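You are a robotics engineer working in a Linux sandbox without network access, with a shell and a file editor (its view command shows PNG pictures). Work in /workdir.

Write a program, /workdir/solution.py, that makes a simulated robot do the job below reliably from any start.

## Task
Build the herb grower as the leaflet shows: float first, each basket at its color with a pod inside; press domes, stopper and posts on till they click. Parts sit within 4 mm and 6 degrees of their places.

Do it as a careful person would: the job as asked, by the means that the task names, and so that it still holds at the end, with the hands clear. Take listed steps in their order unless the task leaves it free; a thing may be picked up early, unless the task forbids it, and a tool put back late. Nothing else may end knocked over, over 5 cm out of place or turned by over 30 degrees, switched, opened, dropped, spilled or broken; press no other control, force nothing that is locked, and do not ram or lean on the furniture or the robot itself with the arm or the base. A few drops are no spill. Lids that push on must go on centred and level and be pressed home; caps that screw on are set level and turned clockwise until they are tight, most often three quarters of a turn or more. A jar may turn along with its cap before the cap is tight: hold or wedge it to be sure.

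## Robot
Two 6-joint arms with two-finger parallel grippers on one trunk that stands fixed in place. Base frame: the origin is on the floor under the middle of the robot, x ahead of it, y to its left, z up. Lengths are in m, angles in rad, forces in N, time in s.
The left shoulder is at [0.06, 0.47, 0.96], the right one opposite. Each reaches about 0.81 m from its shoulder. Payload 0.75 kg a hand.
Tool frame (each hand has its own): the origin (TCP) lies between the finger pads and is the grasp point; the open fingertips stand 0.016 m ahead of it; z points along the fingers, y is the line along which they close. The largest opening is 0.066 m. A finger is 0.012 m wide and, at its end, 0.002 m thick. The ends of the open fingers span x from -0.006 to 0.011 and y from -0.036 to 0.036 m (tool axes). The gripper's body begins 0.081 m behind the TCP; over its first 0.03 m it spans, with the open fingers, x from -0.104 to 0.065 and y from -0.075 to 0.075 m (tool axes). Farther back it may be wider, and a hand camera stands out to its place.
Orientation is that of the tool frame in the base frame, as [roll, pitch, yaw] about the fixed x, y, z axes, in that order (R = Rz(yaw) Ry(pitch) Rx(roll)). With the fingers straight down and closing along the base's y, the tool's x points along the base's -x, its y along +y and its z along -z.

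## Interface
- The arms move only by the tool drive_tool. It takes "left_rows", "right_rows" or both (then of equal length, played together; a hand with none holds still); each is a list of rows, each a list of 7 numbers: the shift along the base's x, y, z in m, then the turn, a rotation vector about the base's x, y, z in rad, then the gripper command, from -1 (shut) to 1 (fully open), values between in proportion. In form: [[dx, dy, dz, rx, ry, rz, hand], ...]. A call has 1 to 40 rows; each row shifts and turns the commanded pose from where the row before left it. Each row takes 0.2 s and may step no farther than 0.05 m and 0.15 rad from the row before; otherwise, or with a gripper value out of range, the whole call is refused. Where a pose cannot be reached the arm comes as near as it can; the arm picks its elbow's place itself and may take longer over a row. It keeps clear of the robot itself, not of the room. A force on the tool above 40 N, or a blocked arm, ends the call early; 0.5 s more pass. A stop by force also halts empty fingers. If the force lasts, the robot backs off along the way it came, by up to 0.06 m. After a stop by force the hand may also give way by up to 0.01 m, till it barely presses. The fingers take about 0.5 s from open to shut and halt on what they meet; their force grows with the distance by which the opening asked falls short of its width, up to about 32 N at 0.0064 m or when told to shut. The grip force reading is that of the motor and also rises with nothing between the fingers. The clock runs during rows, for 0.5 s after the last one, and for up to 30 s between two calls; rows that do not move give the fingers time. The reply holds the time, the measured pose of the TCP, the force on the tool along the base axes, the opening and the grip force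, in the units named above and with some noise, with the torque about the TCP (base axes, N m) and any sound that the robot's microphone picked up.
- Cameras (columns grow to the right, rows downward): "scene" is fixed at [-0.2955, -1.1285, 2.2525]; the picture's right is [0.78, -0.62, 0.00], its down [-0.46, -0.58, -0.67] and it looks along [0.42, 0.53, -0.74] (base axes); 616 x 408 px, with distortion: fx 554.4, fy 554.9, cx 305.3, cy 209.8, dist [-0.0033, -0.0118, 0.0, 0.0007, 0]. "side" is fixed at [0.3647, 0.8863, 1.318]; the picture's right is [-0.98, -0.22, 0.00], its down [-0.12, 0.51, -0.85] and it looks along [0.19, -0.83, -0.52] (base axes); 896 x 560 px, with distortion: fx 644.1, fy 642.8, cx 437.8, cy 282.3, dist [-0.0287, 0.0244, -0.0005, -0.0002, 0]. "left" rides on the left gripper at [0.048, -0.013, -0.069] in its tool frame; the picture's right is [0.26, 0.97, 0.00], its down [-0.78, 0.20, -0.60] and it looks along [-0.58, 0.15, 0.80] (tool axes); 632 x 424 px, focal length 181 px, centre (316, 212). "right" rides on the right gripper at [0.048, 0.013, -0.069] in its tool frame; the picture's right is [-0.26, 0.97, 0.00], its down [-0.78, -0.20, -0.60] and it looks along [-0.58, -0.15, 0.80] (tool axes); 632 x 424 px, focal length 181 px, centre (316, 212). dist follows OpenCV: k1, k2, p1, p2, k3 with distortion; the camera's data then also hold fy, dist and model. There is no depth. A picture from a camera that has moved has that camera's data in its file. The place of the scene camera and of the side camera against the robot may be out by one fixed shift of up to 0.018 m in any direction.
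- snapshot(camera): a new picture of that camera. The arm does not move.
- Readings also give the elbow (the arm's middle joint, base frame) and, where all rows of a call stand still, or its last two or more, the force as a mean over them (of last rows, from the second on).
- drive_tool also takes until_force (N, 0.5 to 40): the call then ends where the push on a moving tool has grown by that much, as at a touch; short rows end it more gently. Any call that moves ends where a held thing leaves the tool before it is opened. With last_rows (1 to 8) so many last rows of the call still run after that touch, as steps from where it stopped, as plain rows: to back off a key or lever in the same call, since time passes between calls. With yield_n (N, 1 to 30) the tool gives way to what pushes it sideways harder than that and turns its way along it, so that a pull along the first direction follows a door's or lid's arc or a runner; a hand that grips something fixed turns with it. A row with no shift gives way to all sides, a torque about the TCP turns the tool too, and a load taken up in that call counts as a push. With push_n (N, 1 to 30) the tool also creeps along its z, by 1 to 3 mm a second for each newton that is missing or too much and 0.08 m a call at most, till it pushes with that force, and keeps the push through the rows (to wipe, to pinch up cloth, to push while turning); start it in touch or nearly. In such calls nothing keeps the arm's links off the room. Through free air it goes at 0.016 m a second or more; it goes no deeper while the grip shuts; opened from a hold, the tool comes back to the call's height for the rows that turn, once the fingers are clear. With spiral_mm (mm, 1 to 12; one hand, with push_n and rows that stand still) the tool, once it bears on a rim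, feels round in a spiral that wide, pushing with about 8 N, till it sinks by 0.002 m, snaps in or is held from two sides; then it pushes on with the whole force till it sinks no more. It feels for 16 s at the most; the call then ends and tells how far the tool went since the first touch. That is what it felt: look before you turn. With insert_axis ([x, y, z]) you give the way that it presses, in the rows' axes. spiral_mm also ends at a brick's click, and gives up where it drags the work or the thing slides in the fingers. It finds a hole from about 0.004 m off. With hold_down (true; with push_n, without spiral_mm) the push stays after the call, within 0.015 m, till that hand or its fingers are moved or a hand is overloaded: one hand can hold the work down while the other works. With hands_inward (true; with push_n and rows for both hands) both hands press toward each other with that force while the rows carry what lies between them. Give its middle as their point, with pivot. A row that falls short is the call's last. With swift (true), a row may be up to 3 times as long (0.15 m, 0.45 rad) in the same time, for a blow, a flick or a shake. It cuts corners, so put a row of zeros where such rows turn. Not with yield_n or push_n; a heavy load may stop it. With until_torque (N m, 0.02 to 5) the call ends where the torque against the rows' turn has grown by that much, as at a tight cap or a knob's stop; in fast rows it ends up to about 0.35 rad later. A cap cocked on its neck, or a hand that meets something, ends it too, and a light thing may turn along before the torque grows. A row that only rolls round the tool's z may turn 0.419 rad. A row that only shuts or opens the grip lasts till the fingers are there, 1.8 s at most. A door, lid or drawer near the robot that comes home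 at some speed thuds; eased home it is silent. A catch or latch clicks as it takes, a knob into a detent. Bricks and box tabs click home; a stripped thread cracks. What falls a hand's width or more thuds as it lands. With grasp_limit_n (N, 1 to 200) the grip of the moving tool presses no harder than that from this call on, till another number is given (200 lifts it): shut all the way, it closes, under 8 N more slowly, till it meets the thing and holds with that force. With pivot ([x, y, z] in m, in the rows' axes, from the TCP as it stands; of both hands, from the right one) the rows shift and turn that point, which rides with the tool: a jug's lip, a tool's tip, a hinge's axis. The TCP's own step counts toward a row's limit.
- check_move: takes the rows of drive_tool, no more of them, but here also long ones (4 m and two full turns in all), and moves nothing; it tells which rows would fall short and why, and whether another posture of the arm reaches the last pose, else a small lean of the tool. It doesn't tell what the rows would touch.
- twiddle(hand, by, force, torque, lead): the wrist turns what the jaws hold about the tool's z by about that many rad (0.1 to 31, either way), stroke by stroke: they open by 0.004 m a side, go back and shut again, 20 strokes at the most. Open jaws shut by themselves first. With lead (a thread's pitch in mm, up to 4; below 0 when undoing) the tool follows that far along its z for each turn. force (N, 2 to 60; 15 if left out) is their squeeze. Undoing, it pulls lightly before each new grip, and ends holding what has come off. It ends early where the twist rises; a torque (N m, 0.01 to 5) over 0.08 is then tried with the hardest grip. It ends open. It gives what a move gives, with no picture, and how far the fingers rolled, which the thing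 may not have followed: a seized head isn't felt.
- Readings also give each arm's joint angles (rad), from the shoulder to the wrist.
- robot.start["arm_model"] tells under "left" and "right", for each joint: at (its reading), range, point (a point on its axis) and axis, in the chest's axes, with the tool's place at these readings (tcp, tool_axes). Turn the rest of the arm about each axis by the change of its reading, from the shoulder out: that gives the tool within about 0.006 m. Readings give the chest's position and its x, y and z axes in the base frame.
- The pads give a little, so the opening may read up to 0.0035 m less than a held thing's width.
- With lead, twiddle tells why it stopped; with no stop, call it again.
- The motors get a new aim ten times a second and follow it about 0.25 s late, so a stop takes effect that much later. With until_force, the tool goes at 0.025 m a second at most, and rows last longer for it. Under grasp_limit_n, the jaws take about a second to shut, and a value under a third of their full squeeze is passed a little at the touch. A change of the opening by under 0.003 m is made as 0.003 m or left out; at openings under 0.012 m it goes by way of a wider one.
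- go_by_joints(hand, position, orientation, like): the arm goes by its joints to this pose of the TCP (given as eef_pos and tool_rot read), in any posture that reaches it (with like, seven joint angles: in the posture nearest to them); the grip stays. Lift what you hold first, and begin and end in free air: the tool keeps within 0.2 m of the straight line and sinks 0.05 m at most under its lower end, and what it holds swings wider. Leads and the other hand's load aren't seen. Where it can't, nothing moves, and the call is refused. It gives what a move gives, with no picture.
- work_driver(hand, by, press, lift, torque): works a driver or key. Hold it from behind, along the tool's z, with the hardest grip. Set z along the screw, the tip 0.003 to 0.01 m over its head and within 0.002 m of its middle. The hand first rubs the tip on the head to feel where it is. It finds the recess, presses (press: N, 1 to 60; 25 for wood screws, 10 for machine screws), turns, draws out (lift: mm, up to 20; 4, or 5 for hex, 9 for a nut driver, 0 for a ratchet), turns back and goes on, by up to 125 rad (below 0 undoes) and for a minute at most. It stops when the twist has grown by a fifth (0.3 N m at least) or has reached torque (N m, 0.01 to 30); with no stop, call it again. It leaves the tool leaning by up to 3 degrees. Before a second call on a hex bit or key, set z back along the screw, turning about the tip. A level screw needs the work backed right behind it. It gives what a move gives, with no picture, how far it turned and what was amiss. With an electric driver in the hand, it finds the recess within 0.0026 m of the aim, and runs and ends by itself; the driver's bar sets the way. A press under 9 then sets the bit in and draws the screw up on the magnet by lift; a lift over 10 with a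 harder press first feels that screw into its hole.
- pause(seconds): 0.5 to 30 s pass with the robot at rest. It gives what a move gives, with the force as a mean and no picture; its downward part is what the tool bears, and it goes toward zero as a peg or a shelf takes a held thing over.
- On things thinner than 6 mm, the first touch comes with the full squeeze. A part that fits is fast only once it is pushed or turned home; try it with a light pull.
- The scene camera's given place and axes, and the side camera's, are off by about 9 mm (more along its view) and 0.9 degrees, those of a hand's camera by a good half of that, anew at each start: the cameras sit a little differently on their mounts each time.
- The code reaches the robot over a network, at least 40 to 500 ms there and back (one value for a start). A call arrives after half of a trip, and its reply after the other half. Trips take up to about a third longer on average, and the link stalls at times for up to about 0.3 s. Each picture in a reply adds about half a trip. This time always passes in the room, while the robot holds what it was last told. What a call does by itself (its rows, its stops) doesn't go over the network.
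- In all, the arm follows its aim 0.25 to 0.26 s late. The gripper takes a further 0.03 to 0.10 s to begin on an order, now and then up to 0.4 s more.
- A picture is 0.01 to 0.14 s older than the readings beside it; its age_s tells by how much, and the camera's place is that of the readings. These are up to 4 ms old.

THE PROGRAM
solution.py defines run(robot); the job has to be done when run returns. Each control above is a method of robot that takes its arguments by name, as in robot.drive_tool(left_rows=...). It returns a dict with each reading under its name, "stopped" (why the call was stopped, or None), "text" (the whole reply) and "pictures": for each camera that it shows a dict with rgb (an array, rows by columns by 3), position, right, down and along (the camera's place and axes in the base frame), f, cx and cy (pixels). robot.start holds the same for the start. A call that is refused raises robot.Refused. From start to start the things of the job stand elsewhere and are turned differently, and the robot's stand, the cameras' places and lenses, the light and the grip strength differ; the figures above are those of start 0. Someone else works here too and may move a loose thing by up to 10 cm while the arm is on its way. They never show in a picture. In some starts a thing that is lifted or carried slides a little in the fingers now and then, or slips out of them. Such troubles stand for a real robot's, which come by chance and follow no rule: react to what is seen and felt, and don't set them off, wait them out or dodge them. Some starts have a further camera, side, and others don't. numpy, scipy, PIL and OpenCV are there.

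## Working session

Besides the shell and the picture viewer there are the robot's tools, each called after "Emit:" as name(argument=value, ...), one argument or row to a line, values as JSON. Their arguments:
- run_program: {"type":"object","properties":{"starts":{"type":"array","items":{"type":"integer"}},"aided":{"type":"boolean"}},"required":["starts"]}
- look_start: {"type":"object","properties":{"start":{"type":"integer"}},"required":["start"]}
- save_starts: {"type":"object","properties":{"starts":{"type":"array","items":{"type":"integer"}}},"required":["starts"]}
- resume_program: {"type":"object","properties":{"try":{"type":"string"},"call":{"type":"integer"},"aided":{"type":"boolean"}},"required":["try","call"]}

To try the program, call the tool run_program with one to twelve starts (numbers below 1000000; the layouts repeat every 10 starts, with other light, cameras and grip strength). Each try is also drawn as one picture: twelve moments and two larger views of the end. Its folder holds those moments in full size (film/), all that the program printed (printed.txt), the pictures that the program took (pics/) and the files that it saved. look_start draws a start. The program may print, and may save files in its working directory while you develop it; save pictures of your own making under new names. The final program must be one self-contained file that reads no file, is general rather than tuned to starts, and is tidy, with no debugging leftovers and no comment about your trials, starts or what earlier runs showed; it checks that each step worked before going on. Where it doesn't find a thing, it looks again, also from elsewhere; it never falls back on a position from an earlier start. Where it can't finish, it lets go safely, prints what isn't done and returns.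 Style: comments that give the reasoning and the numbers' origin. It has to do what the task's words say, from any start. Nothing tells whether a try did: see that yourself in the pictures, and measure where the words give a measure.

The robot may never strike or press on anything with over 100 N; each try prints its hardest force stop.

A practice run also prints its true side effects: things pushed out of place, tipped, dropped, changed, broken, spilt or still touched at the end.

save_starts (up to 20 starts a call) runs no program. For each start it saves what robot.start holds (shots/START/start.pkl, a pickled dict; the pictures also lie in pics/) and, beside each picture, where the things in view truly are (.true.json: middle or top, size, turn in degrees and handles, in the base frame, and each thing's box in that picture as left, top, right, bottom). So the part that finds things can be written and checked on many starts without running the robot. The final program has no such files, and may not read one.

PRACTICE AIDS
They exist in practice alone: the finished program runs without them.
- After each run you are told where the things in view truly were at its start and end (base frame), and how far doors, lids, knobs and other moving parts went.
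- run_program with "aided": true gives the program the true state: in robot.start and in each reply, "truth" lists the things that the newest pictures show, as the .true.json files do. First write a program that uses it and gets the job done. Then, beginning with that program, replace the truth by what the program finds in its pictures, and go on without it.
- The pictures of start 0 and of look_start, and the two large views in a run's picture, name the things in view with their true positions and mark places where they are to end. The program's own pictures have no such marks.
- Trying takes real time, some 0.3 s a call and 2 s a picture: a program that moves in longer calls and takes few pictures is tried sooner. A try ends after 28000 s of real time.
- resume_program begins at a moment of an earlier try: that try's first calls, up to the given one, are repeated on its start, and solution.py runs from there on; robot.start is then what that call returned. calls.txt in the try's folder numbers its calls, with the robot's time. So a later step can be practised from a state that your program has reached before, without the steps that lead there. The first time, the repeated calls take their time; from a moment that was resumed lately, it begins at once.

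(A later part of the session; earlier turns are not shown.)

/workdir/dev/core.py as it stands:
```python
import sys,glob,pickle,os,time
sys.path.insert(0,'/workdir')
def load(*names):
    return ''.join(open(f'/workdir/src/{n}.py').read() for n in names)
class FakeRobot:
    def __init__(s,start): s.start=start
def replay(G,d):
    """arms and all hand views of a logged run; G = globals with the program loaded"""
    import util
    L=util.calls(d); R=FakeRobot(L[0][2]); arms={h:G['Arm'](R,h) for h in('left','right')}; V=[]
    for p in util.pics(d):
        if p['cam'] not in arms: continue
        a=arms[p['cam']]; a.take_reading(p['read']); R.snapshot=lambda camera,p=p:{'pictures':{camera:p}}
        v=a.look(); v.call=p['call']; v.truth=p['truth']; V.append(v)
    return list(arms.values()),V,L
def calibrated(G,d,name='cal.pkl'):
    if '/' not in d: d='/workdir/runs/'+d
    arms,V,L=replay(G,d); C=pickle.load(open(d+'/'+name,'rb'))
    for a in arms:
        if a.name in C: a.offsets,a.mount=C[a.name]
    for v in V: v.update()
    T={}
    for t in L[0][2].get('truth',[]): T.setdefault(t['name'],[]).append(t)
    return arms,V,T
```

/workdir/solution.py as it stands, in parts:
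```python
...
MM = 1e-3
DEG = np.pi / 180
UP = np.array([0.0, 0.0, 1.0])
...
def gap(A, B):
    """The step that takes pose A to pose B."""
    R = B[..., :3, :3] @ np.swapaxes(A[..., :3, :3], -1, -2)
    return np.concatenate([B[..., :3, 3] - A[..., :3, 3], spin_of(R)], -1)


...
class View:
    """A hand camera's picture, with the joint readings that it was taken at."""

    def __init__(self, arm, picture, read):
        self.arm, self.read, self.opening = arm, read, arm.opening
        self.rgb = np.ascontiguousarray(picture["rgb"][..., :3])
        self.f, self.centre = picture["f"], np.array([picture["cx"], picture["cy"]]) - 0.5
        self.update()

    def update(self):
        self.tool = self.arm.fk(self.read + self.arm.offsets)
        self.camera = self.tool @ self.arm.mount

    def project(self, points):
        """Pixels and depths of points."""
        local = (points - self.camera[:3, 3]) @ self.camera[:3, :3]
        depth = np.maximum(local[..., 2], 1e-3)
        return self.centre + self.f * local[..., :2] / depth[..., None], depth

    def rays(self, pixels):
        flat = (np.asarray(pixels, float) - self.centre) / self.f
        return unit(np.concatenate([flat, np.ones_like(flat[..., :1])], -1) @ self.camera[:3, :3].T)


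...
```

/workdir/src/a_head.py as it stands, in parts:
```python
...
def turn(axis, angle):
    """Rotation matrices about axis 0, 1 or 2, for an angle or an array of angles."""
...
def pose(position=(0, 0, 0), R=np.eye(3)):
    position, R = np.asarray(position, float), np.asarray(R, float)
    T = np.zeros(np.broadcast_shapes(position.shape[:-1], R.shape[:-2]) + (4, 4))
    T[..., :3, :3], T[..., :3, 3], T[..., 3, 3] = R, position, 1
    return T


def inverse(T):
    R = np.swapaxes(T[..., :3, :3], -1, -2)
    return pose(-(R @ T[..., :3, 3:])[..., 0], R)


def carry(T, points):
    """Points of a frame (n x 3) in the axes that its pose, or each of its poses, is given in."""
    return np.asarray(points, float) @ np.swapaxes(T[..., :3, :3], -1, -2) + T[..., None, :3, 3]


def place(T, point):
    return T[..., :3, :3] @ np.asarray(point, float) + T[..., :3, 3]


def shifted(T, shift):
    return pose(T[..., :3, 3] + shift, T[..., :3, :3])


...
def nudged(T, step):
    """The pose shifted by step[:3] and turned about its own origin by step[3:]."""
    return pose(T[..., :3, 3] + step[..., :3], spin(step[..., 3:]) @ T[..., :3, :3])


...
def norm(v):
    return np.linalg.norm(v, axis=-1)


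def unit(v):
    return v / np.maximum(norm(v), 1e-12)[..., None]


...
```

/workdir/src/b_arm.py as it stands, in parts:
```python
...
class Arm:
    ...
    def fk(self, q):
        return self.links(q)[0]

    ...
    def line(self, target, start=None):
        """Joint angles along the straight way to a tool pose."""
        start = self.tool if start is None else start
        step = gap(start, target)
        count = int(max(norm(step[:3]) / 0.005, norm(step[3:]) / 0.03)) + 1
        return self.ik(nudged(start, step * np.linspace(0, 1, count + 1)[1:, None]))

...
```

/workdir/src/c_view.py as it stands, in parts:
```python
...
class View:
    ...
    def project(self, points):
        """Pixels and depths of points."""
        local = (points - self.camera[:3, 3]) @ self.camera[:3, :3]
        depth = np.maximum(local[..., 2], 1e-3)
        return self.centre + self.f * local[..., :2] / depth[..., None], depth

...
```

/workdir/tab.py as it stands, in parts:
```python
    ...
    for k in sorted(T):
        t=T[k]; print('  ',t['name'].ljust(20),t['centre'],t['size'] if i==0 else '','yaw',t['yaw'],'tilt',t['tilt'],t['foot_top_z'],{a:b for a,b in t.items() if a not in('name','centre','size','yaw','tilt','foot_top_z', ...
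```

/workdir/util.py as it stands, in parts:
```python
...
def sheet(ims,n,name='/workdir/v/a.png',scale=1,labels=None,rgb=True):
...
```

```bash
cd /workdir/dev && cat > rect.py <<'EOF'
from core import *
from util import *
exec(load('a_head','b_arm','c_view','d_calib'))
def rect(v,F,xs,ys,k=4,grid=10,gamma=1):
    X,Y=np.meshgrid(np.arange(xs[0],xs[1],1/k),np.arange(ys[1],ys[0],-1/k)); uv,z=v.project(carry(F,np.stack([X,Y,0*X],-1).reshape(-1,3)*MM)); uv=uv.reshape(X.shape+(2,)).astype(np.float32)
    im=cv2.remap(v.rgb,uv[...,0],uv[...,1],cv2.INTER_CUBIC); im=(255*(im/255.)**gamma).astype(np.uint8); o=im.copy()
    for x in range(-(-xs[0]//grid)*grid,xs[1],grid):
        cv2.line(o,(int((x-xs[0])*k),0),(int((x-xs[0])*k),9999),(0,255,255) if x else (255,0,255),1)
    for y in range(-(-ys[0]//grid)*grid,ys[1],grid):
        cv2.line(o,(0,int((ys[1]-y)*k)),(9999,int((ys[1]-y)*k)),(0,255,255) if y else (255,0,255),1)
    im=cv2.addWeighted(im,.72,o,.28,0)
    for x in range(-(-xs[0]//grid)*grid,xs[1],grid):
        if x%(2*grid)==0: cv2.putText(im,str(x),(int((x-xs[0])*k)-10,im.shape[0]-3),0,.4,(0,255,0),1)
    for y in range(-(-ys[0]//grid)*grid,ys[1],grid):
        cv2.putText(im,str(y),(1,int((ys[1]-y)*k)+4),0,.4,(0,255,0),1)
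    return im
def tp(t,foot=True):
    c=list(t['centre']); c[2]=t['foot_top_z'][0] if foot else c[2]
    return pose(c,turn(2,t['yaw']*DEG))
def best(V,p,n,lo=0):
    out=[]
    for v in V:
        uv,z=v.project(np.array([p])); u,w=uv[0]
        if z[0]>0.03 and 40<u<590 and 15<w<(150 if abs(u-316)>50 else 230): out.append((norm(v.camera[:3,3]-p),len(out),v))
    return [o[2] for o in sorted(out)[lo:lo+n]]
def side(v,T):
    d=unit((v.camera[:3,3]-T[:3,3])-T[:3,2]*((v.camera[:3,3]-T[:3,3])@T[:3,2])); x=np.cross(T[:3,2],d)
    return pose(T[:3,3],np.c_[x,T[:3,2],d])
EOF
cat > r1.py <<'EOF'
from rect import *
arms,V,T=calibrated(globals(),'003_start0'); V+=calibrated(globals(),'005_start0')[1]+calibrated(globals(),'006_start0')[1]
F=tp(T['stoneware trough'][0]); B=best(V,place(F,[0,0,.066]),14)
sheet([rect(B[i],shifted(F,UP*.066),(-165,165),(-70,70),3) for i in (0,1,2,3,5,7,9,12)],2)
EOF
python r1.py
```

```text
(no output)
```

View /workdir/v/a.png

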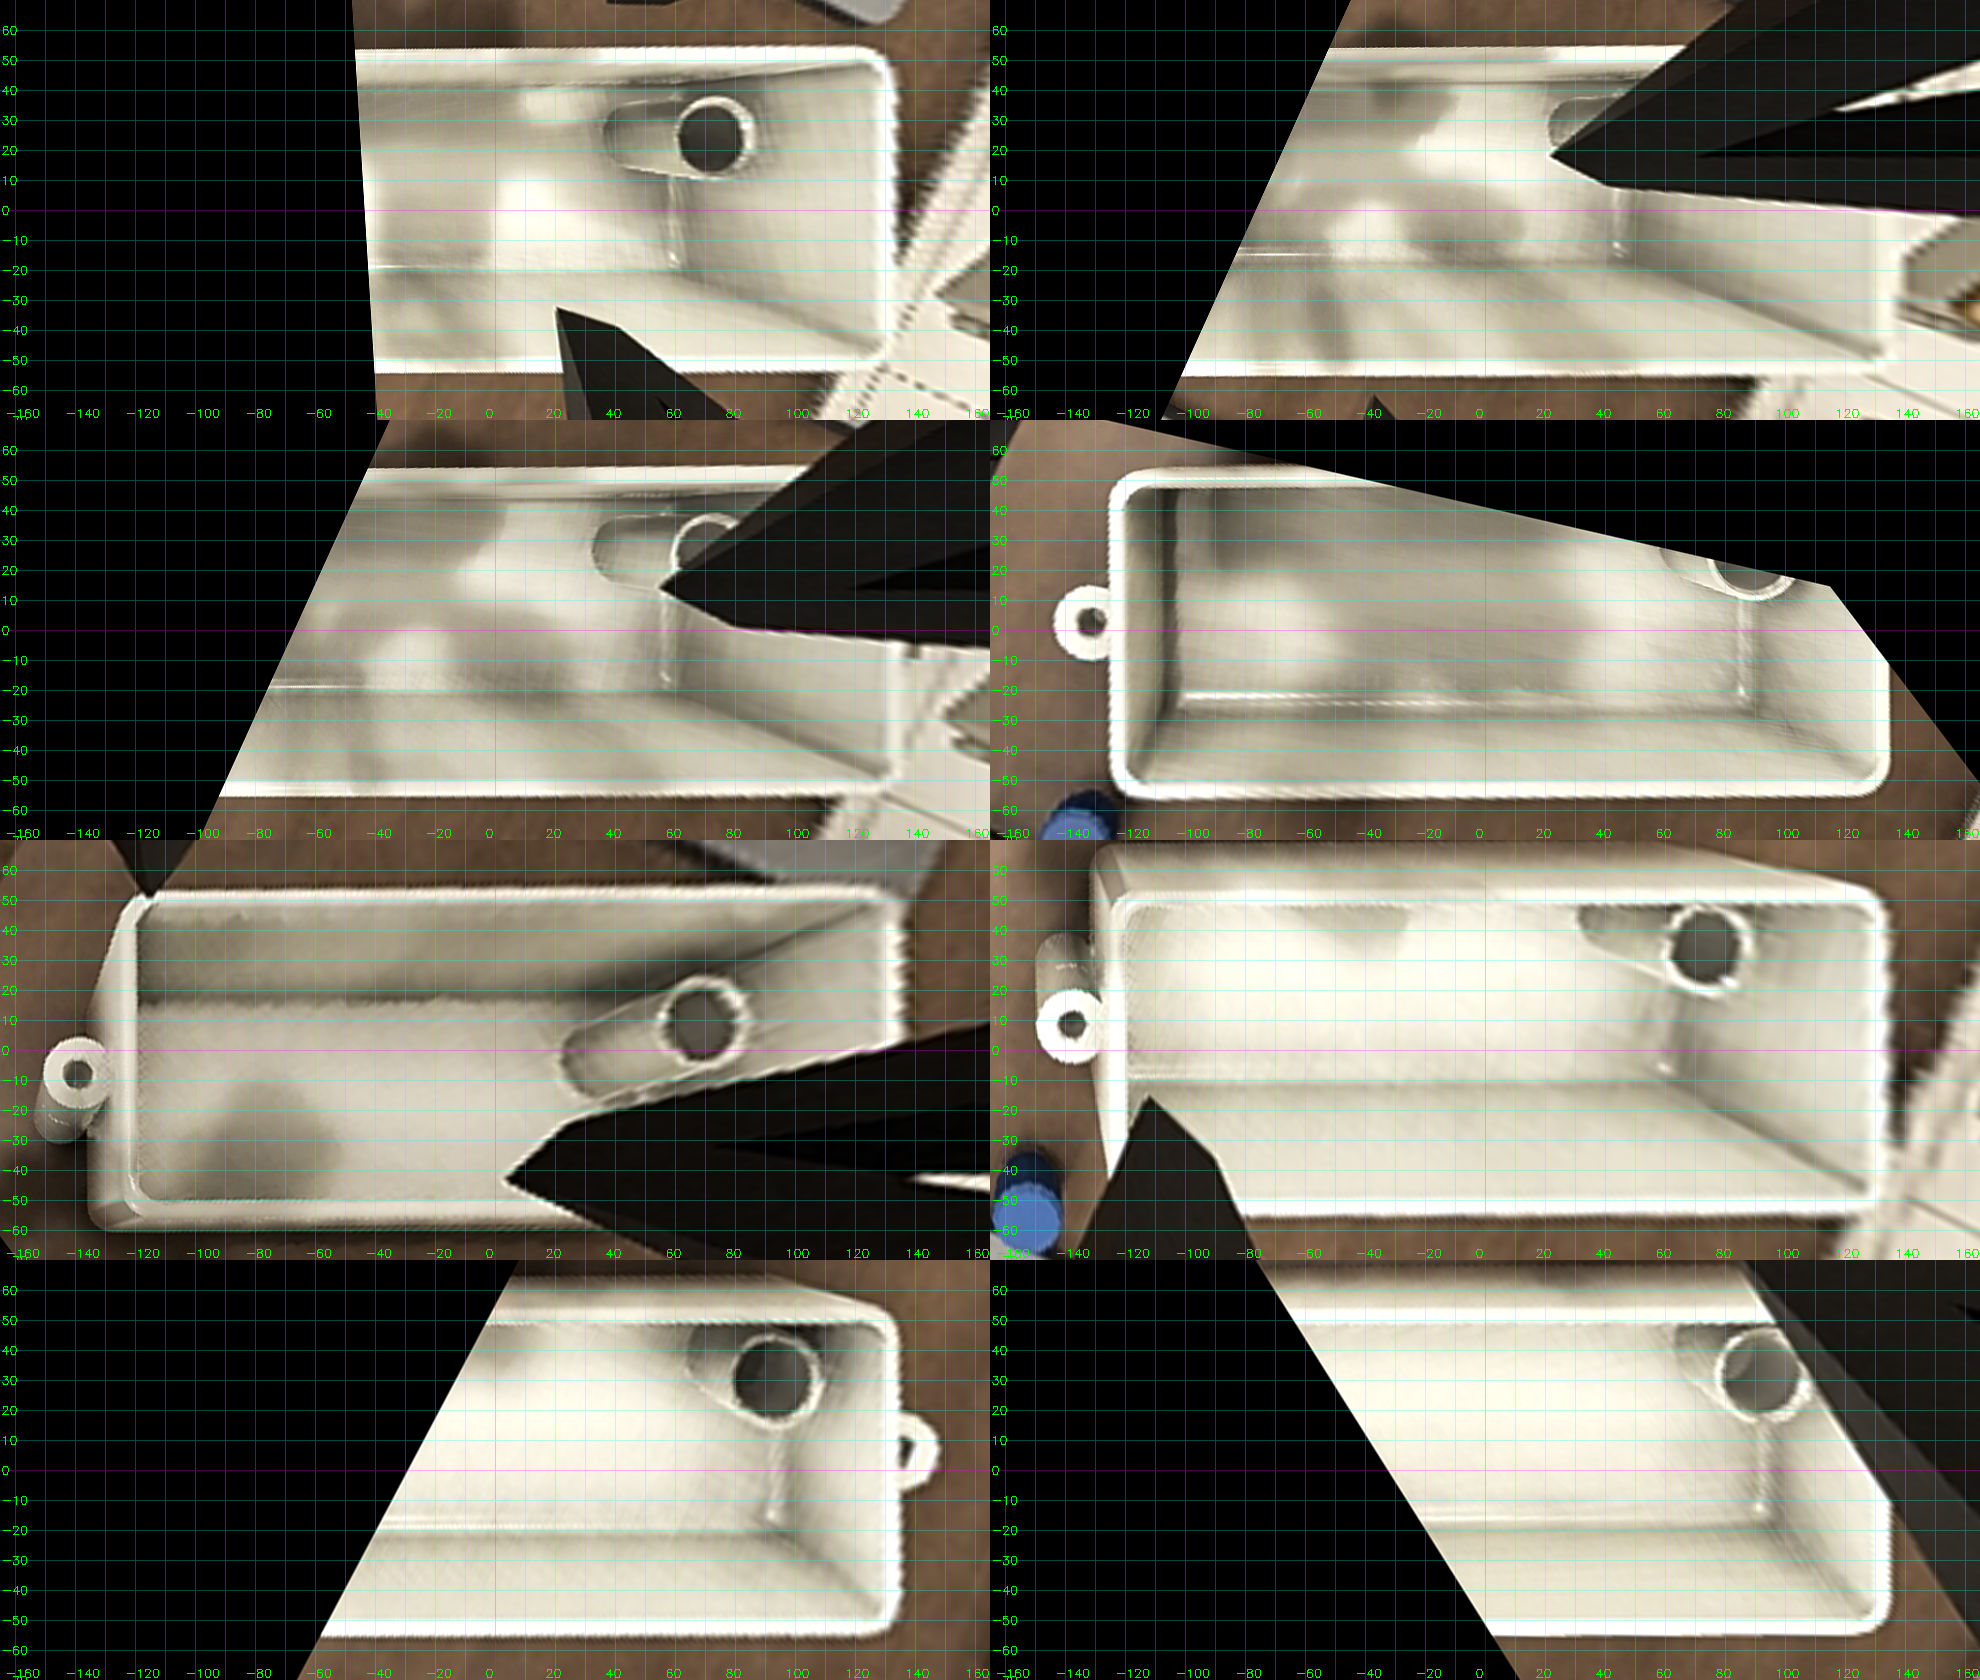

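```bash
cd /workdir/dev && cat > r2.py <<'EOF'
from rect import *
arms,V,T=calibrated(globals(),'003_start0'); V+=calibrated(globals(),'005_start0')[1]+calibrated(globals(),'006_start0')[1]
F=tp(T['planting deck'][0]); B=best(V,place(F,[0,-0.05,.014]),24)
sheet([rect(B[i],shifted(F,UP*.014),(-165,165),(-215,75),3) for i in (1,4,7,11)],2)
EOF
python r2.py
```

```text
(no output)
```

View /workdir/v/a.png

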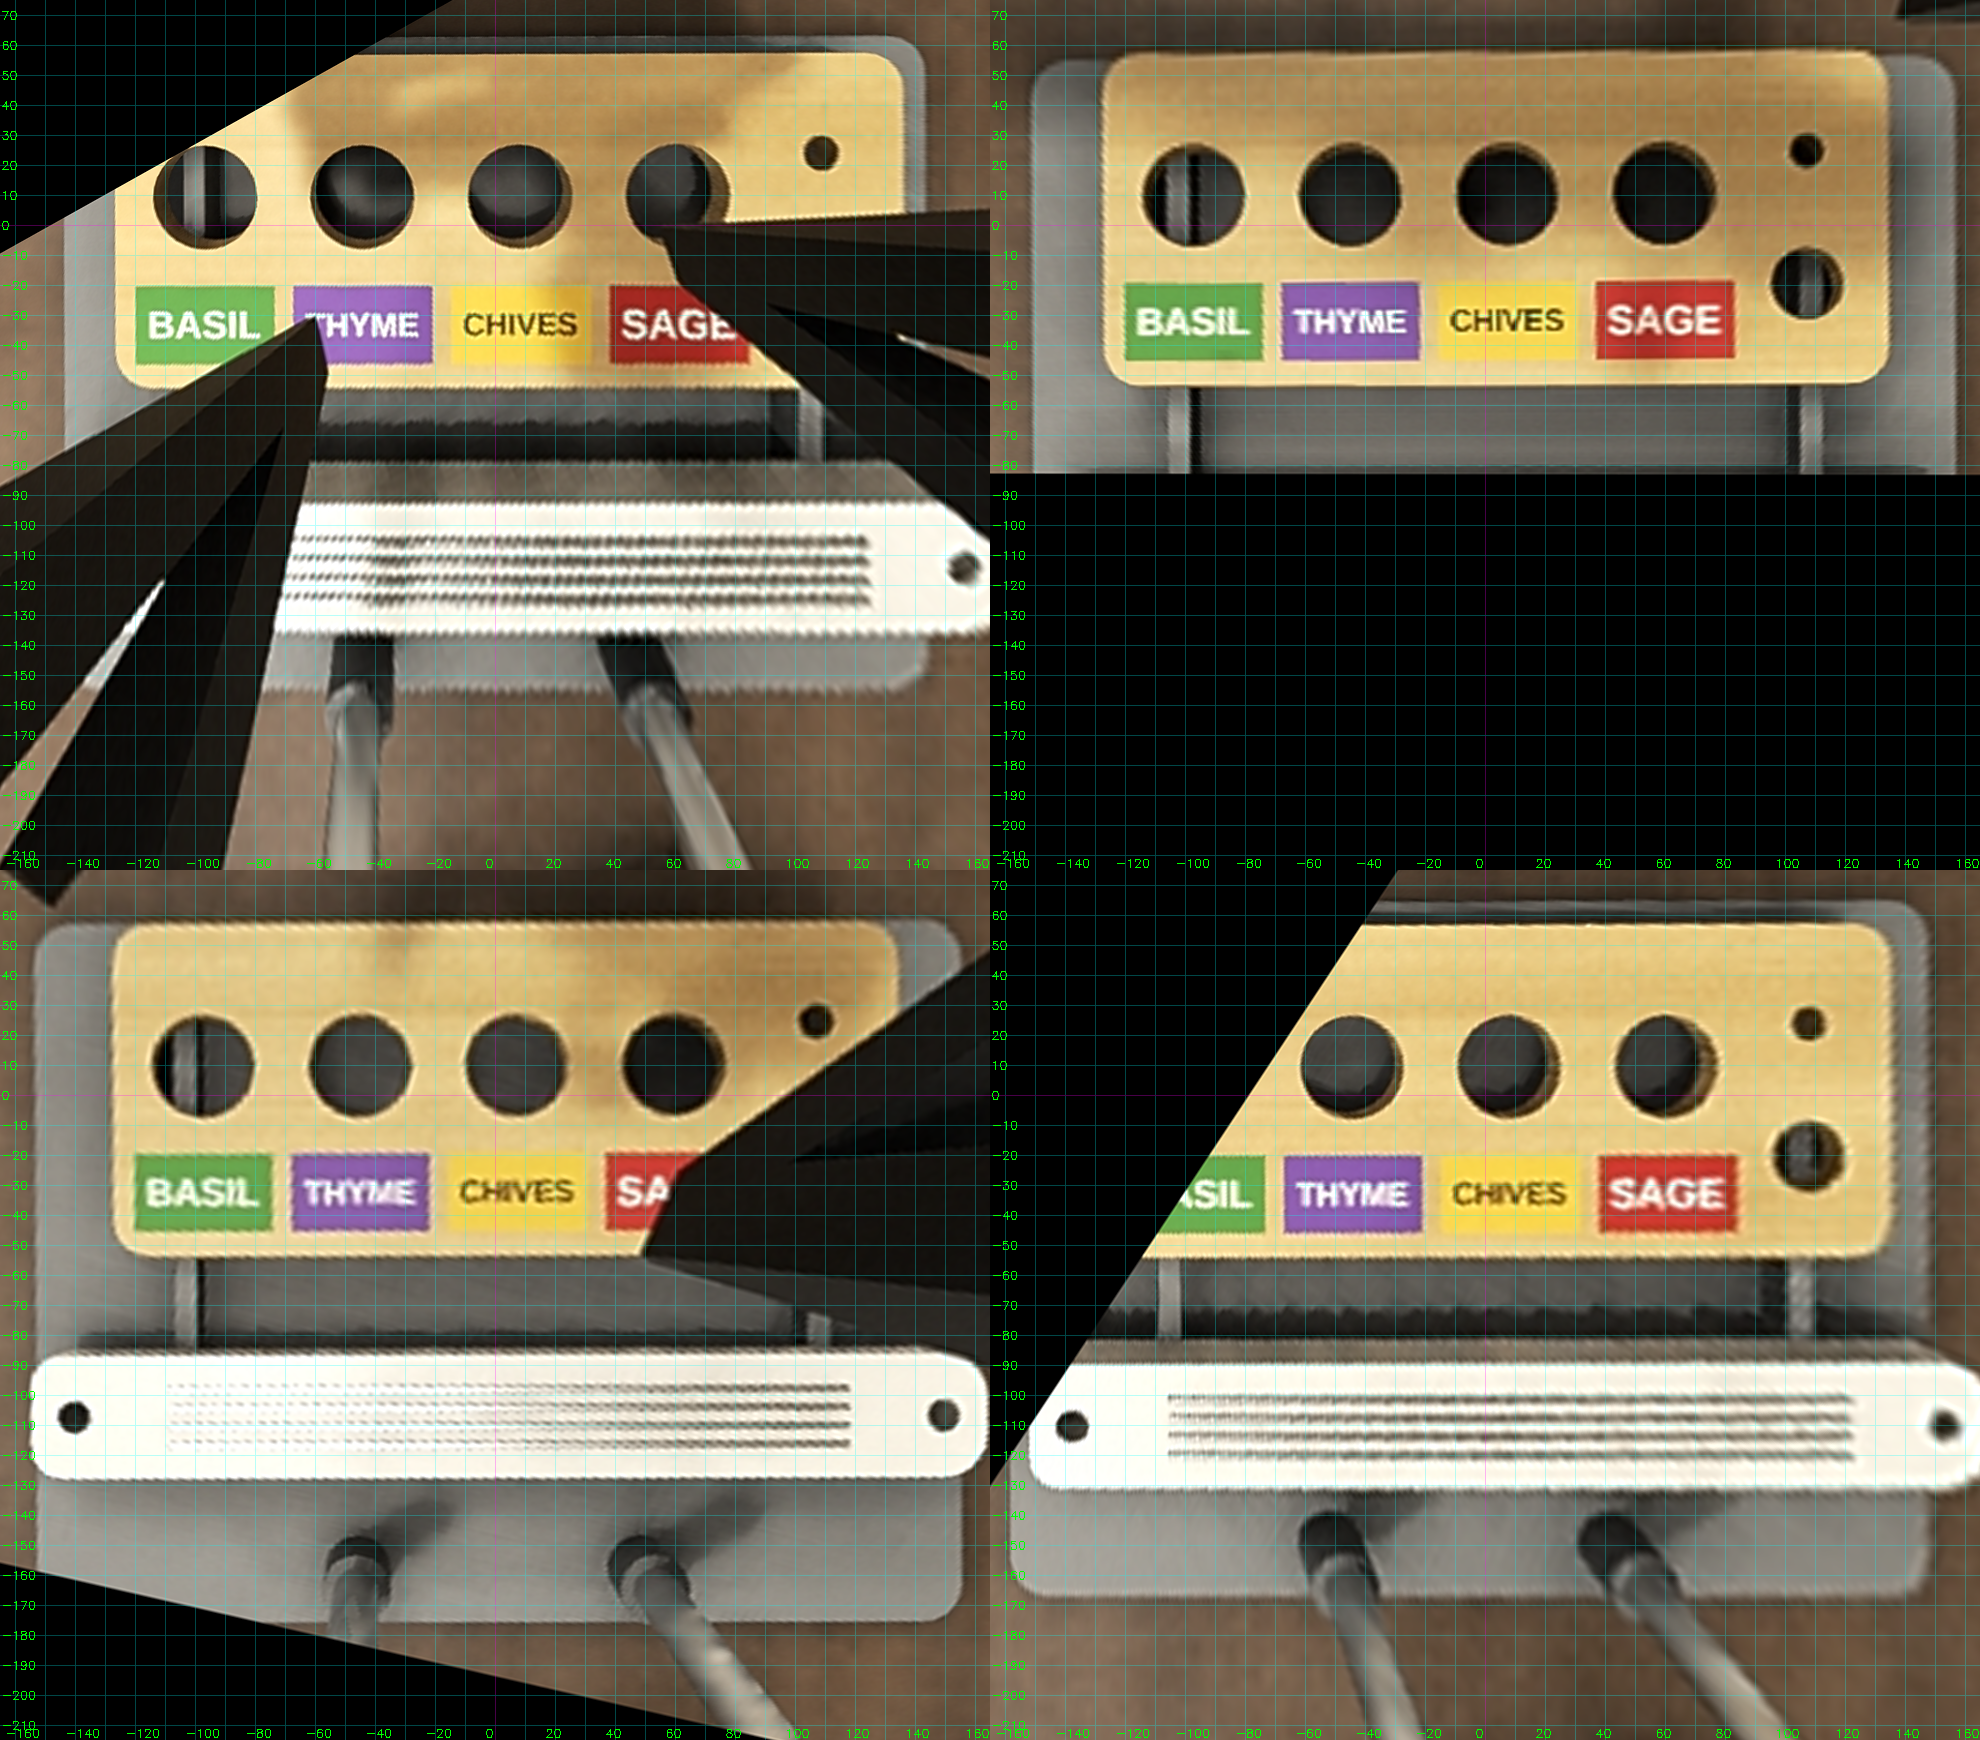

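```bash
cd /workdir/dev && cat > r3.py <<'EOF'
from rect import *
arms,V,T=calibrated(globals(),'003_start0'); V+=calibrated(globals(),'005_start0')[1]+calibrated(globals(),'006_start0')[1]
G=np.array([3.5,1.7,0.5])*MM
def low(V,p,n,maxel=55):
    return [v for v in best(V,p,200) if np.arcsin(unit(v.camera[:3,3]-p)[2])<maxel*DEG][:n]
ims=[]
for t in [T['green seed basket'][0],T['peat pod'][2],T['humidity dome'][0],T['level float'][0]]:
    F=shifted(tp(t),G)
    for v in low(V,place(F,[0,0,.02]),4,52): ims.append(rect(v,side(v,F),(-30,30),(-15,100 if 'float' in t['name'] else 75),4,gamma=.7))
F=pose([0.47,-0.06,.7405])
sheet(ims,8)
EOF
python r3.py
```

```text
(no output)
```

View /workdir/v/a.png

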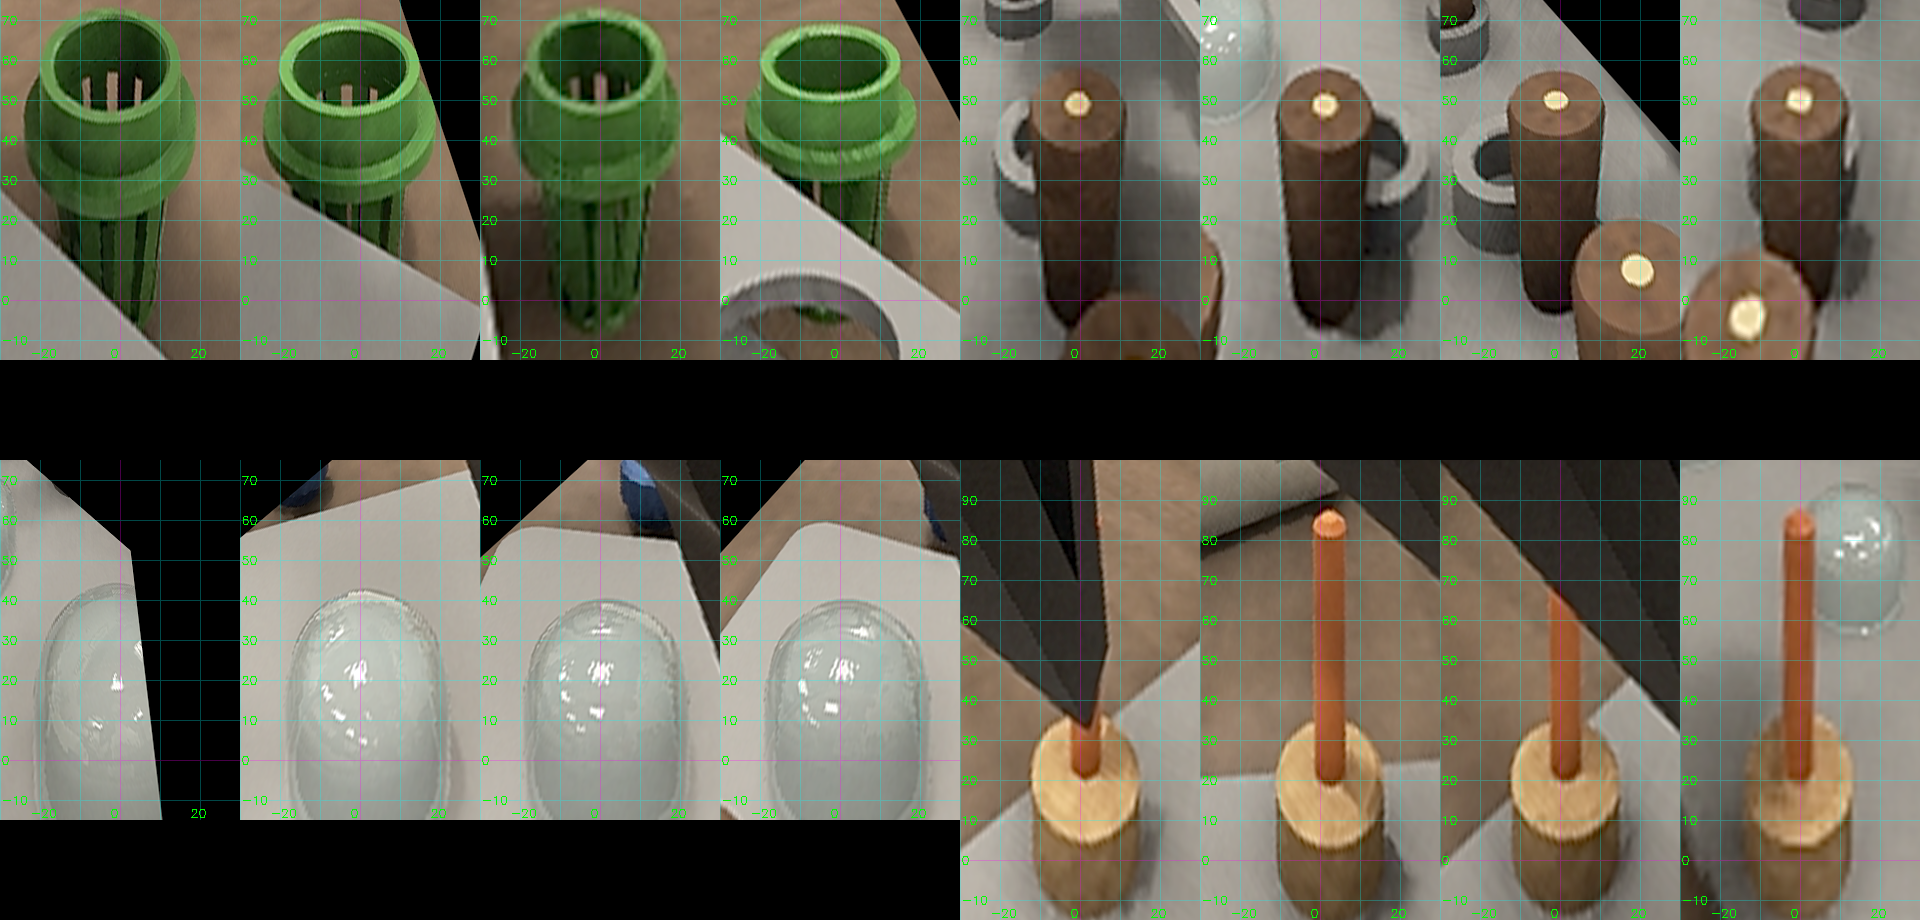

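```bash
cd /workdir && cat > src/c_shape.py <<'EOF'


# ---------------------------------------------------------------- shapes (given in mm)

def rounded(length, width, corner, x=0, y=0):
    """Outline of a rectangle with round corners."""
    angle = (np.linspace(0, 90, 7) + 90 * np.arange(4)[:, None]) * DEG
    middles = np.array([[1, 1], [-1, 1], [-1, -1], [1, -1]]) * (np.array([length, width]) / 2 - corner) + [x, y]
    return (middles[:, None] + corner * np.stack([np.cos(angle), np.sin(angle)], -1)).reshape(-1, 2)


def circle(diameter, x=0, y=0):
    return rounded(diameter, diameter, diameter / 2, x, y)


def ring(outer, inner, foot, top):
    """Profile of a tube, from its diameters and heights."""
    return [(inner / 2, foot), (outer / 2, foot), (outer / 2, top), (inner / 2, top)]


def along_outline(outline, count=None):
    """Evenly spaced points on a closed outline, and its direction at each."""
    closed = np.vstack([outline, outline[:1]]).astype(float)
    length = np.r_[0, np.cumsum(norm(np.diff(closed, axis=0)) + 1e-9)]
    count = count or int(length[-1] / np.clip(length[-1] / 36, 2, 8))
    marks = (np.arange(count) + 0.5) * length[-1] / count
    side = np.searchsorted(length, marks) - 1
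    return np.transpose([np.interp(marks, length, c) for c in closed.T]), unit(np.diff(closed, axis=0))[side]


def lines_at(outline, height):
    """An outline as sharp edges: rows of a point (m) and the edge's direction there."""
    points, directions = along_outline(outline)
    return np.c_[points * MM, np.full(len(points), height * MM), directions, np.zeros(len(points))]


class Section:
    """Signed distances (m, below 0 inside) to a plane figure: an outline with holes."""

    def __init__(self, outlines):
        corners = np.vstack(outlines)
        self.cell = 0.25 if np.ptp(corners, axis=0).min() < 60 else 0.5
        self.low = corners.min(0) - 20
        self.size = ((corners.max(0) + 20 - self.low) / self.cell).astype(int)
        inside = np.zeros(self.size[::-1], np.uint8)
        cv2.fillPoly(inside, [np.int32(np.round((o - self.low) / self.cell)) for o in outlines], 1)
        self.table = self.cell * (cv2.distanceTransform(1 - inside, cv2.DIST_L2, 5) + 0.5 * inside
                                  - cv2.distanceTransform(inside, cv2.DIST_L2, 5))

    def __call__(self, u, v):
        u, v = (u / MM - self.low[0]) / self.cell + 0.5, (v / MM - self.low[1]) / self.cell + 0.5
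        i, j = np.clip(u, 0, self.size[0] - 1), np.clip(v, 0, self.size[1] - 1)
        beyond = np.hypot(u - i, v - j)
        return MM * (self.table[j.astype(int), i.astype(int)] + 0.7 * self.cell * beyond)


class Turned:
    """A profile of (radius, height), listed outward and up, turned about an upright axis."""

    def __init__(self, profile, x=0, y=0):
        profile = np.array(profile, float)
        self.axis = np.array([x, y, 0]) * MM
        self.section = Section([np.where(profile[:, :1] == 0, profile - [15, 0], profile)])
        sides = unit(np.roll(profile, -1, 0) - profile)
        sharp = ((sides * np.roll(sides, 1, 0)).sum(1) < 0.85) & (profile[:, 0] > 0)
        self.lines = np.vstack([lines_at(circle(2 * r, x, y), z) for r, z in profile[sharp]])
        points, directions = along_outline(profile, 60)
        self.walls = np.c_[points * MM, directions][(directions[:, 1] > 0.2) & (points[:, 0] > 0)]
        self.box = np.array([[-1, -1, 0], [1, 1, 0]]) * profile[:, 0].max() + [x, y, 0]
        self.box[:, 2] = profile[:, 1].min(), profile[:, 1].max()

    def distance(self, p):
        return self.section(np.hypot(p[..., 0] - self.axis[0], p[..., 1] - self.axis[1]), p[..., 2])

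    def limbs(self, eye):
        """Where sight lines from the eye graze the round wall."""
        r, z, outward, upward = self.walls.T
        x, y, height = eye - self.axis
        cosine = (r + outward / upward * (height - z)) / max(np.hypot(x, y), 1e-6)
        rows = []
        for side in (1, -1):
            angle = np.arctan2(y, x) + side * np.arccos(np.clip(cosine, -1, 1))
            c, s = np.cos(angle), np.sin(angle)
            points = np.c_[r * c, r * s, z] + self.axis
            rows.append(np.c_[points, unit(np.cross(np.c_[upward * c, upward * s, -outward], points - eye))])
        return np.vstack(rows)[np.tile(np.abs(cosine) < 1, 2)]


class Slab:
    """An outline with holes, raised between two heights."""

    def __init__(self, foot, top, *outlines):
        self.foot, self.top, self.section = foot * MM, top * MM, Section(outlines)
        self.lines = np.vstack([lines_at(outline, top) for outline in outlines] + [lines_at(outlines[0], foot)])
        self.box = np.array([[*outlines[0].min(0), foot], [*outlines[0].max(0), top]])

    def distance(self, p):
        flat, high = self.section(p[..., 0], p[..., 1]), np.maximum(p[..., 2] - self.top, self.foot - p[..., 2])
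        return np.hypot(np.maximum(flat, 0), np.maximum(high, 0)) + np.minimum(np.maximum(flat, high), 0)

    def limbs(self, eye):
        return np.zeros((0, 6))


class Shape:
    """A part's solids and the lines printed on it. Its origin is the middle of its foot."""

    def __init__(self, *solids, marks=(), hidden=(), clear=False):
        self.solids, self.clear = solids + tuple(hidden), clear
        self.shown = solids
        self.lines = np.vstack([solid.lines for solid in solids] + list(marks))
        corners = np.vstack([solid.box for solid in self.solids]) * MM
        self.box = np.array([corners.min(0), corners.max(0)])
        self.middle, self.height = self.box.mean(0), self.box[1, 2]

    def distance(self, points):
        return np.min([solid.distance(points) for solid in self.solids], axis=0)

    def edges(self, eye):
        return np.vstack([self.lines] + [solid.limbs(eye) for solid in self.shown])


class Thing:
    def __init__(self, name, shape, T=None):
        self.name, self.shape, self.pose = name, shape, T

    @property
    def middle(self):
        return place(self.pose, self.shape.middle)

    def distance(self, points, beyond=0.02):
        """Signed distances of points from the thing; for those farther off, just a bound."""
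        local = (points - self.pose[:3, 3]) @ self.pose[:3, :3]
        distance = np.maximum(self.shape.box[0] - local, local - self.shape.box[1]).max(-1)
        near = distance < beyond
        if near.any():
            distance[near] = self.shape.distance(local[near])
        return distance
EOF
cat > src/c_parts.py <<'EOF'


# The kit, as measured in close pictures.
EAR_X, EAR_TOP, RIM = 143, 40, 66
STEM_HOLE, FILL_HOLE = (104, 23), (104, -21)
BASKET_HOLES = [(x, 8) for x in (-100, -48, 4, 56)]
LABELS = [(x, -34) for x, _ in BASKET_HOLES]
TROUGH = Shape(Slab(0, RIM, rounded(260, 110, 12), rounded(250, 100, 7)),
               Turned(ring(35, 30, 5, 42), *STEM_HOLE),
               *[Turned(ring(26, 11, 0, EAR_TOP), x) for x in (-EAR_X, EAR_X)],
               hidden=[Slab(0, 5, rounded(258, 108, 11))])
DECK = Shape(Slab(0, 8, rounded(260, 110, 12), circle(11, *STEM_HOLE), circle(24, *FILL_HOLE),
                  *[circle(34, *hole) for hole in BASKET_HOLES]),
             marks=[lines_at(rounded(46, 26, 0.1, *label), 8) for label in LABELS])
LAMP = Shape(Slab(0, 15, rounded(310, 40, 14), circle(10, -EAR_X), circle(10, EAR_X)))
BASKET = Shape(Turned([(0, 0), (9.5, 0), (16, 45), (21.5, 45), (21.5, 48), (18, 48), (18, 58), (15, 58),
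                       (14, 45), (7.5, 2), (0, 2)]))
POD = Shape(Turned([(0, 0), (8, 0), (12.5, 47), (0, 47)]), marks=[lines_at(circle(6), 47.5)])
DOME = Shape(Turned([(0, 0), (20.5, 0)] + [(20.5 * np.cos(a), 12 + 20 * np.sin(a)) for a in np.arange(0, 90, 10) * DEG]
                    + [(0, 32)]), clear=True)
FLOAT = Shape(Turned([(0, 0), (13.5, 0), (13.5, 22), (3.7, 22), (3.7, 85), (0, 85)]))
STOPPER = Shape(Turned([(0, 0), (11, 0), (11, 10), (15, 10), (15, 22), (0, 22)]))
POST = Shape(Turned([(0, 0), (5, 0), (5, 20), (7, 20), (7, 190), (4, 190), (4, 205), (0, 205)]))
EOF
cat > src/c_view.py <<'EOF'


# ---------------------------------------------------------------- pictures

# A finger's cross-sections in the tool frame (mm): z, from x to x, and the thickness behind the pad.
FINGER = np.array([[16, -4.5, 6.5, 2], [-40, -27, 28, 20], [-72, -27, 28, 24]]) * MM


class View:
    """A hand camera's picture, with the joint readings that it was taken at."""

    def __init__(self, arm, picture, read):
        self.arm, self.read, self.opening = arm, read, arm.opening
        self.rgb = np.ascontiguousarray(picture["rgb"][..., :3])
        self.f, self.centre = picture["f"], np.array([picture["cx"], picture["cy"]]) - 0.5
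        # On a log scale a step counts the same in light and shade. Colour counts double, as the
        # clear domes differ from the tray in little else.
        shade = np.log(self.rgb.astype(np.float32) + 30)
        self.tone = 2 * shade - shade.mean(-1, keepdims=True)
        self.update()

    def update(self):
        self.tool = self.arm.fk(self.read + self.arm.offsets)
        self.camera = self.tool @ self.arm.mount
        self.eye = self.camera[:3, 3]
        self.clear = np.zeros(self.rgb.shape[:2], np.uint8)
        self.clear[2:-2, 2:-2] = 1
        z, *rest = np.linspace(FINGER[0], FINGER[1], 2).tolist(), 
        for side in (1, -1):
            corners = [(x, side * (self.opening / 2 + y), z) for z, x0, x1, thick in FINGER
                       for x in (x0 - MM, x1 + MM) for y in (-MM, thick + MM)]
            pixels = np.clip(self.project(carry(self.tool, corners))[0], -2e4, 2e4)
            cv2.fillConvexPoly(self.clear, cv2.convexHull(np.int32(pixels)), 0)

    def project(self, points):
        """Pixels and depths of points."""
        local = (points - self.eye) @ self.camera[:3, :3]
        depth = np.maximum(local[..., 2], 1e-3)
        return self.centre + self.f * local[..., :2] / depth[..., None], depth

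    def rays(self, pixels):
        flat = (np.asarray(pixels, float) - self.centre) / self.f
        return unit(np.concatenate([flat, np.ones_like(flat[..., :1])], -1) @ self.camera[:3, :3].T)

    def at(self, image, pixels):
        """An image's nearest values at pixels; those outside it take the border's."""
        column = np.clip(pixels[..., 0] + 0.5, 0, image.shape[1] - 1).astype(int)
        return image[np.clip(pixels[..., 1] + 0.5, 0, image.shape[0] - 1).astype(int), column]

    def unhidden(self, points, things):
        """Which points no thing stands in front of."""
        steps = np.r_[np.arange(1, 30, 2), np.arange(30, 160, 4)] * MM
        toward = self.eye - points
        walk = points[:, None] + np.minimum(steps, norm(toward)[:, None])[..., None] * unit(toward)[:, None]
        seen = np.ones(len(points), bool)
        for thing in things:
            if not thing.shape.clear and len(points):
                # Most things are nowhere near the sight lines.
                off = norm(np.cross(thing.middle - points, unit(toward)))
                near = seen & (off < norm(np.ptp(thing.shape.box, axis=0)) / 2)
                if near.any():
                    seen[near] = thing.distance(walk[near], 0).min(1) > -0.3 * MM
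        return seen

    def edges(self, thing, others):
        """The thing's edges that this picture can show: their points, and the normals of the planes
        through them and the eye."""
        rows = thing.shape.edges(place(inverse(thing.pose), self.eye))
        points = carry(thing.pose, rows[:, :3])
        planes = np.cross(rows[:, 3:] @ thing.pose[:3, :3].T, unit(points - self.eye))
        pixels, depth = self.project(points)
        keep = (self.at(self.clear, pixels) > 0) & (depth > 0.03) & (norm(planes) > 0.2)
        keep[keep] = self.unhidden(points[keep], [thing] + [other for other in others if other is not thing])
        return points[keep], unit(planes[keep])

    def steps_near(self, points, planes, reach):
        """Looks across each edge for a step in the picture, about reach pixels to either side.
        Returns how far off it is (pixels), how sure it is (0 to 1), and pixels per metre there."""
        pixels, depth = self.project(points)
        across = (planes @ self.camera[:3, :3])[:, :2]
        scale, across = self.f / depth / norm(across), unit(across)
        offsets = np.arange(-int(4 * reach + 4), int(4 * reach + 5)) / 2
        line = pixels[:, None] + offsets[:, None] * across[:, None]
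        beside = (across[:, ::-1] * [1, -1])[:, None]
        tone = sum(cv2.remap(self.tone, np.float32(line + k * beside), None, cv2.INTER_LINEAR) for k in (-1, 0, 1)) / 3
        step = norm(tone[:, 3:] - tone[:, :-3]) * (self.at(self.clear, line[:, 3:]) & self.at(self.clear, line[:, :-3]))
        before, here, after, offsets = step[:, :-2], step[:, 1:-1], step[:, 2:], offsets[2:-3] + 0.25
        # Grain makes steps of about 0.03; from 0.1 on a step is surely an edge.
        sure = ((here > before) & (here >= after) & (before > 0) & (after > 0)) * here ** 2 / (here ** 2 + 0.07 ** 2)
        best = (sure * here ** 0.3 * np.exp(-0.5 * (offsets / reach) ** 2)).argmax(1)
        before, here, after, sure = (a[np.arange(len(best)), best] for a in (before, here, after, sure))
        return offsets[best] + 0.25 * (after - before) / np.maximum(2 * here - before - after, 1e-6) * (sure > 0), sure, scale
EOF
sed -i '/z, \*rest = np.linspace/d' src/c_view.py
cat > src/e_fit.py <<'EOF'


# ---------------------------------------------------------------- fitting shapes to pictures

def fit(things, views, spreads, others=(), reaches=(4, 3, 2, 1.5, 1, 1), arms=()):
    """Moves things till their edges lie on the pictures' steps. A thing's spread says how far it may
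    be from where it was: a 6 x 6 matrix whose columns are such steps. The calibration of the given
    arms is refined along with them. Returns each thing's share of edges that were found."""
    starts = [thing.pose for thing in things]
    size = 6 * len(things) + 12 * len(arms)
    x = np.zeros(size)                      # in units of the spreads
    arm_spread = np.array([0.01] * 6 + [3 * MM] * 3 + [0.3 * DEG] * 3)
    settings = [(arm.offsets, arm.mount) for arm in arms]
    for reach in reaches:
        H, g, found = np.eye(size), x.copy(), np.zeros((len(things), 2))
        for view in views:
            by_camera = np.zeros((6, size))
            if view.arm in arms:
                first = 6 * len(things) + 12 * arms.index(view.arm)
                d = 1e-3 * np.diag(arm_spread)
                moved = view.arm.fk(view.read + view.arm.offsets + d[:, :6]) @ nudged(view.arm.mount, d[:, 6:])
                by_camera[:, first:first + 12] = gap(view.camera, moved).T / 1e-3
            for k, thing in enumerate(things):
                points, planes = view.edges(thing, [*things, *others])
                if len(points) < 5:
                    continue
                off, sure, scale = view.steps_near(points, planes, reach)
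                J = -np.c_[planes, np.cross(points - view.eye, planes)] @ by_camera
                J[:, 6 * k:6 * k + 6] = np.c_[planes, np.cross(points - starts[k][:3, 3], planes)] @ spreads[k]
                J *= scale[:, None]
                # Edge points share their errors: those less than 4 pixels apart count as one, and
                # a picture as a whole is good to about half a millimetre.
                crowd = np.minimum(1, scale * 2.5 * MM / 4)
                weight = crowd * sure / (1 + (off / (0.6 * reach)) ** 2) / (0.5 ** 2 + (0.4 * MM * scale) ** 2)
                H += J.T @ (weight[:, None] * J)
                g -= J.T @ (weight * off)
                found[k] += (crowd * sure * (np.abs(off) < 0.8 + 0.4 * MM * scale)).sum(), crowd.sum()
        x -= np.linalg.solve(H, g)
        for k, thing in enumerate(things):
            thing.pose = nudged(starts[k], spreads[k] @ x[6 * k:6 * k + 6])
        for arm, (offsets, mount), own in zip(arms, settings, x[6 * len(things):].reshape(-1, 12) * arm_spread):
            arm.offsets, arm.mount = offsets + own[:6], nudged(mount, own[6:])
        for view in views if arms else ():
            view.update()
    return found[:, 0] / (found[:, 1] + 5)
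EOF
cd dev && cat > per.py <<'EOF'
from rect import *
exec(load('c_shape','c_parts','c_view','e_fit'))
def draw(v,things,others=(),k=3,box=None,found=False):
    im=cv2.resize(v.rgb,None,fx=k,fy=k,interpolation=cv2.INTER_CUBIC); im=(255*(im/255.)**.8).astype(np.uint8)
    cs,_=cv2.findContours(cv2.resize(v.clear,None,fx=k,fy=k,interpolation=0),cv2.RETR_LIST,1); cv2.drawContours(im,cs,-1,(255,0,255),1)
    for t in things:
        p,n=v.edges(t,[*things,*others])
        if len(p)==0: continue
        uv=v.project(p)[0]; off,sure,sc=v.steps_near(p,n,1)
        for a,o,s in zip(uv,off,sure): cv2.circle(im,tuple(np.int32((a+.5)*k*8-4)),8,(0,255,0) if abs(o)<1 and s>.5 else (255,255,0) if s>.5 else (0,200,255),-1,cv2.LINE_AA,3)
    if box is not None:
        t=things[0] if box is True else box; b=t.shape.box; c=carry(t.pose,np.array(list(itertools.product(*b.T)))); uv=v.project(c)[0]
        lo=np.clip(uv.min(0)-8,0,[600,400]).astype(int)*k; hi=np.clip(uv.max(0)+8,20,[632,424]).astype(int)*k; im=im[lo[1]:hi[1],lo[0]:hi[0]]
    return im
def tiles(ims,n,size=320,labels=None,name='/workdir/v/a.png'):
    sheet([cv2.resize(i,None,fx=size/max(i.shape[:2]),fy=size/max(i.shape[:2]),interpolation=cv2.INTER_AREA) if i.size else np.zeros((9,9,3),np.uint8) for i in ims],n,labels=labels,name=name)
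SH={'stoneware trough':TROUGH,'level float':FLOAT,'planting deck':DECK,'lamp bar':LAMP,'peat pod':POD,'humidity dome':DOME}
def truth_things(T,G=np.array([3.5,1.7,0.5])*MM):
    out=[]
    for n,L in T.items():
        for t in L:
            s=SH.get(n,BASKET)
            if t['tilt']>10: continue
            out.append(Thing(n,s,shifted(tp(t),G+UP*.006*(s is DECK))))
    return out
def S(p=3,z=None,tilt=0.5,yaw=2): return np.diag([p*MM,p*MM,(z or p)*MM,tilt*DEG,tilt*DEG,yaw*DEG])
EOF
cat > f1.py <<'EOF'
from per import *
np.set_printoptions(precision=1)
arms,V,T=calibrated(globals(),'005_start0'); things=truth_things(T); P0=[t.pose for t in things]
t0=time.time(); q=fit(things,V,[S()]*len(things),arms=arms); print(time.time()-t0)
for t,p,s in zip(things,P0,q): print(t.name,gap(p,t.pose)*1000,s.round(2))
sheet([draw(V[i],things,k=2)[:600] for i in (12,18,25,27)],2,scale=.78)
EOF
python f1.py
```

```text
3.408874988555908
stoneware trough [ 2.7  0.1  0.2 -2.9 -6.2  4.7] 0.74
level float [  2.8  -0.3  -0.2   5.  -10.6 -25.5] 0.82
planting deck [-0.2  0.6  1.8  1.8 -3.   4.1] 0.96
green seed basket [  2.3   0.2   0.7  15.6  -3.7 -23.8] 0.8
peat pod [  1.8  -1.   -0.2   1.9  11.2 -19.4] 0.85
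peat pod [  2.2  -0.4   0.7   7.    8.3 -12.9] 0.82
peat pod [  3.2  -0.6   1.1   0.5  -5.2 -47.4] 0.94
peat pod [  2.1   0.    1.3   4.9  32.  -23.5] 0.82
purple seed basket [  1.8  -0.7  -0.1   5.6   9.3 -90.5] 0.79
red seed basket [ 2.7 -0.7 -0.5  3.  -2.1  5.4] 0.8
lamp bar [ 0.3  0.6  0.6 -1.  -1.9  3.5] 0.87
humidity dome [  2.4  -0.9   0.9  -1.7   0.5 -31.5] 0.69
humidity dome [  2.9  -1.    1.1  -0.4   5.7 -13.3] 0.69
humidity dome [ 2.4 -0.1  2.4  2.5  6.4 -4.2] 0.69
humidity dome [  3.5   0.3   3.  -12.8  17.3  -8.2] 0.71
```

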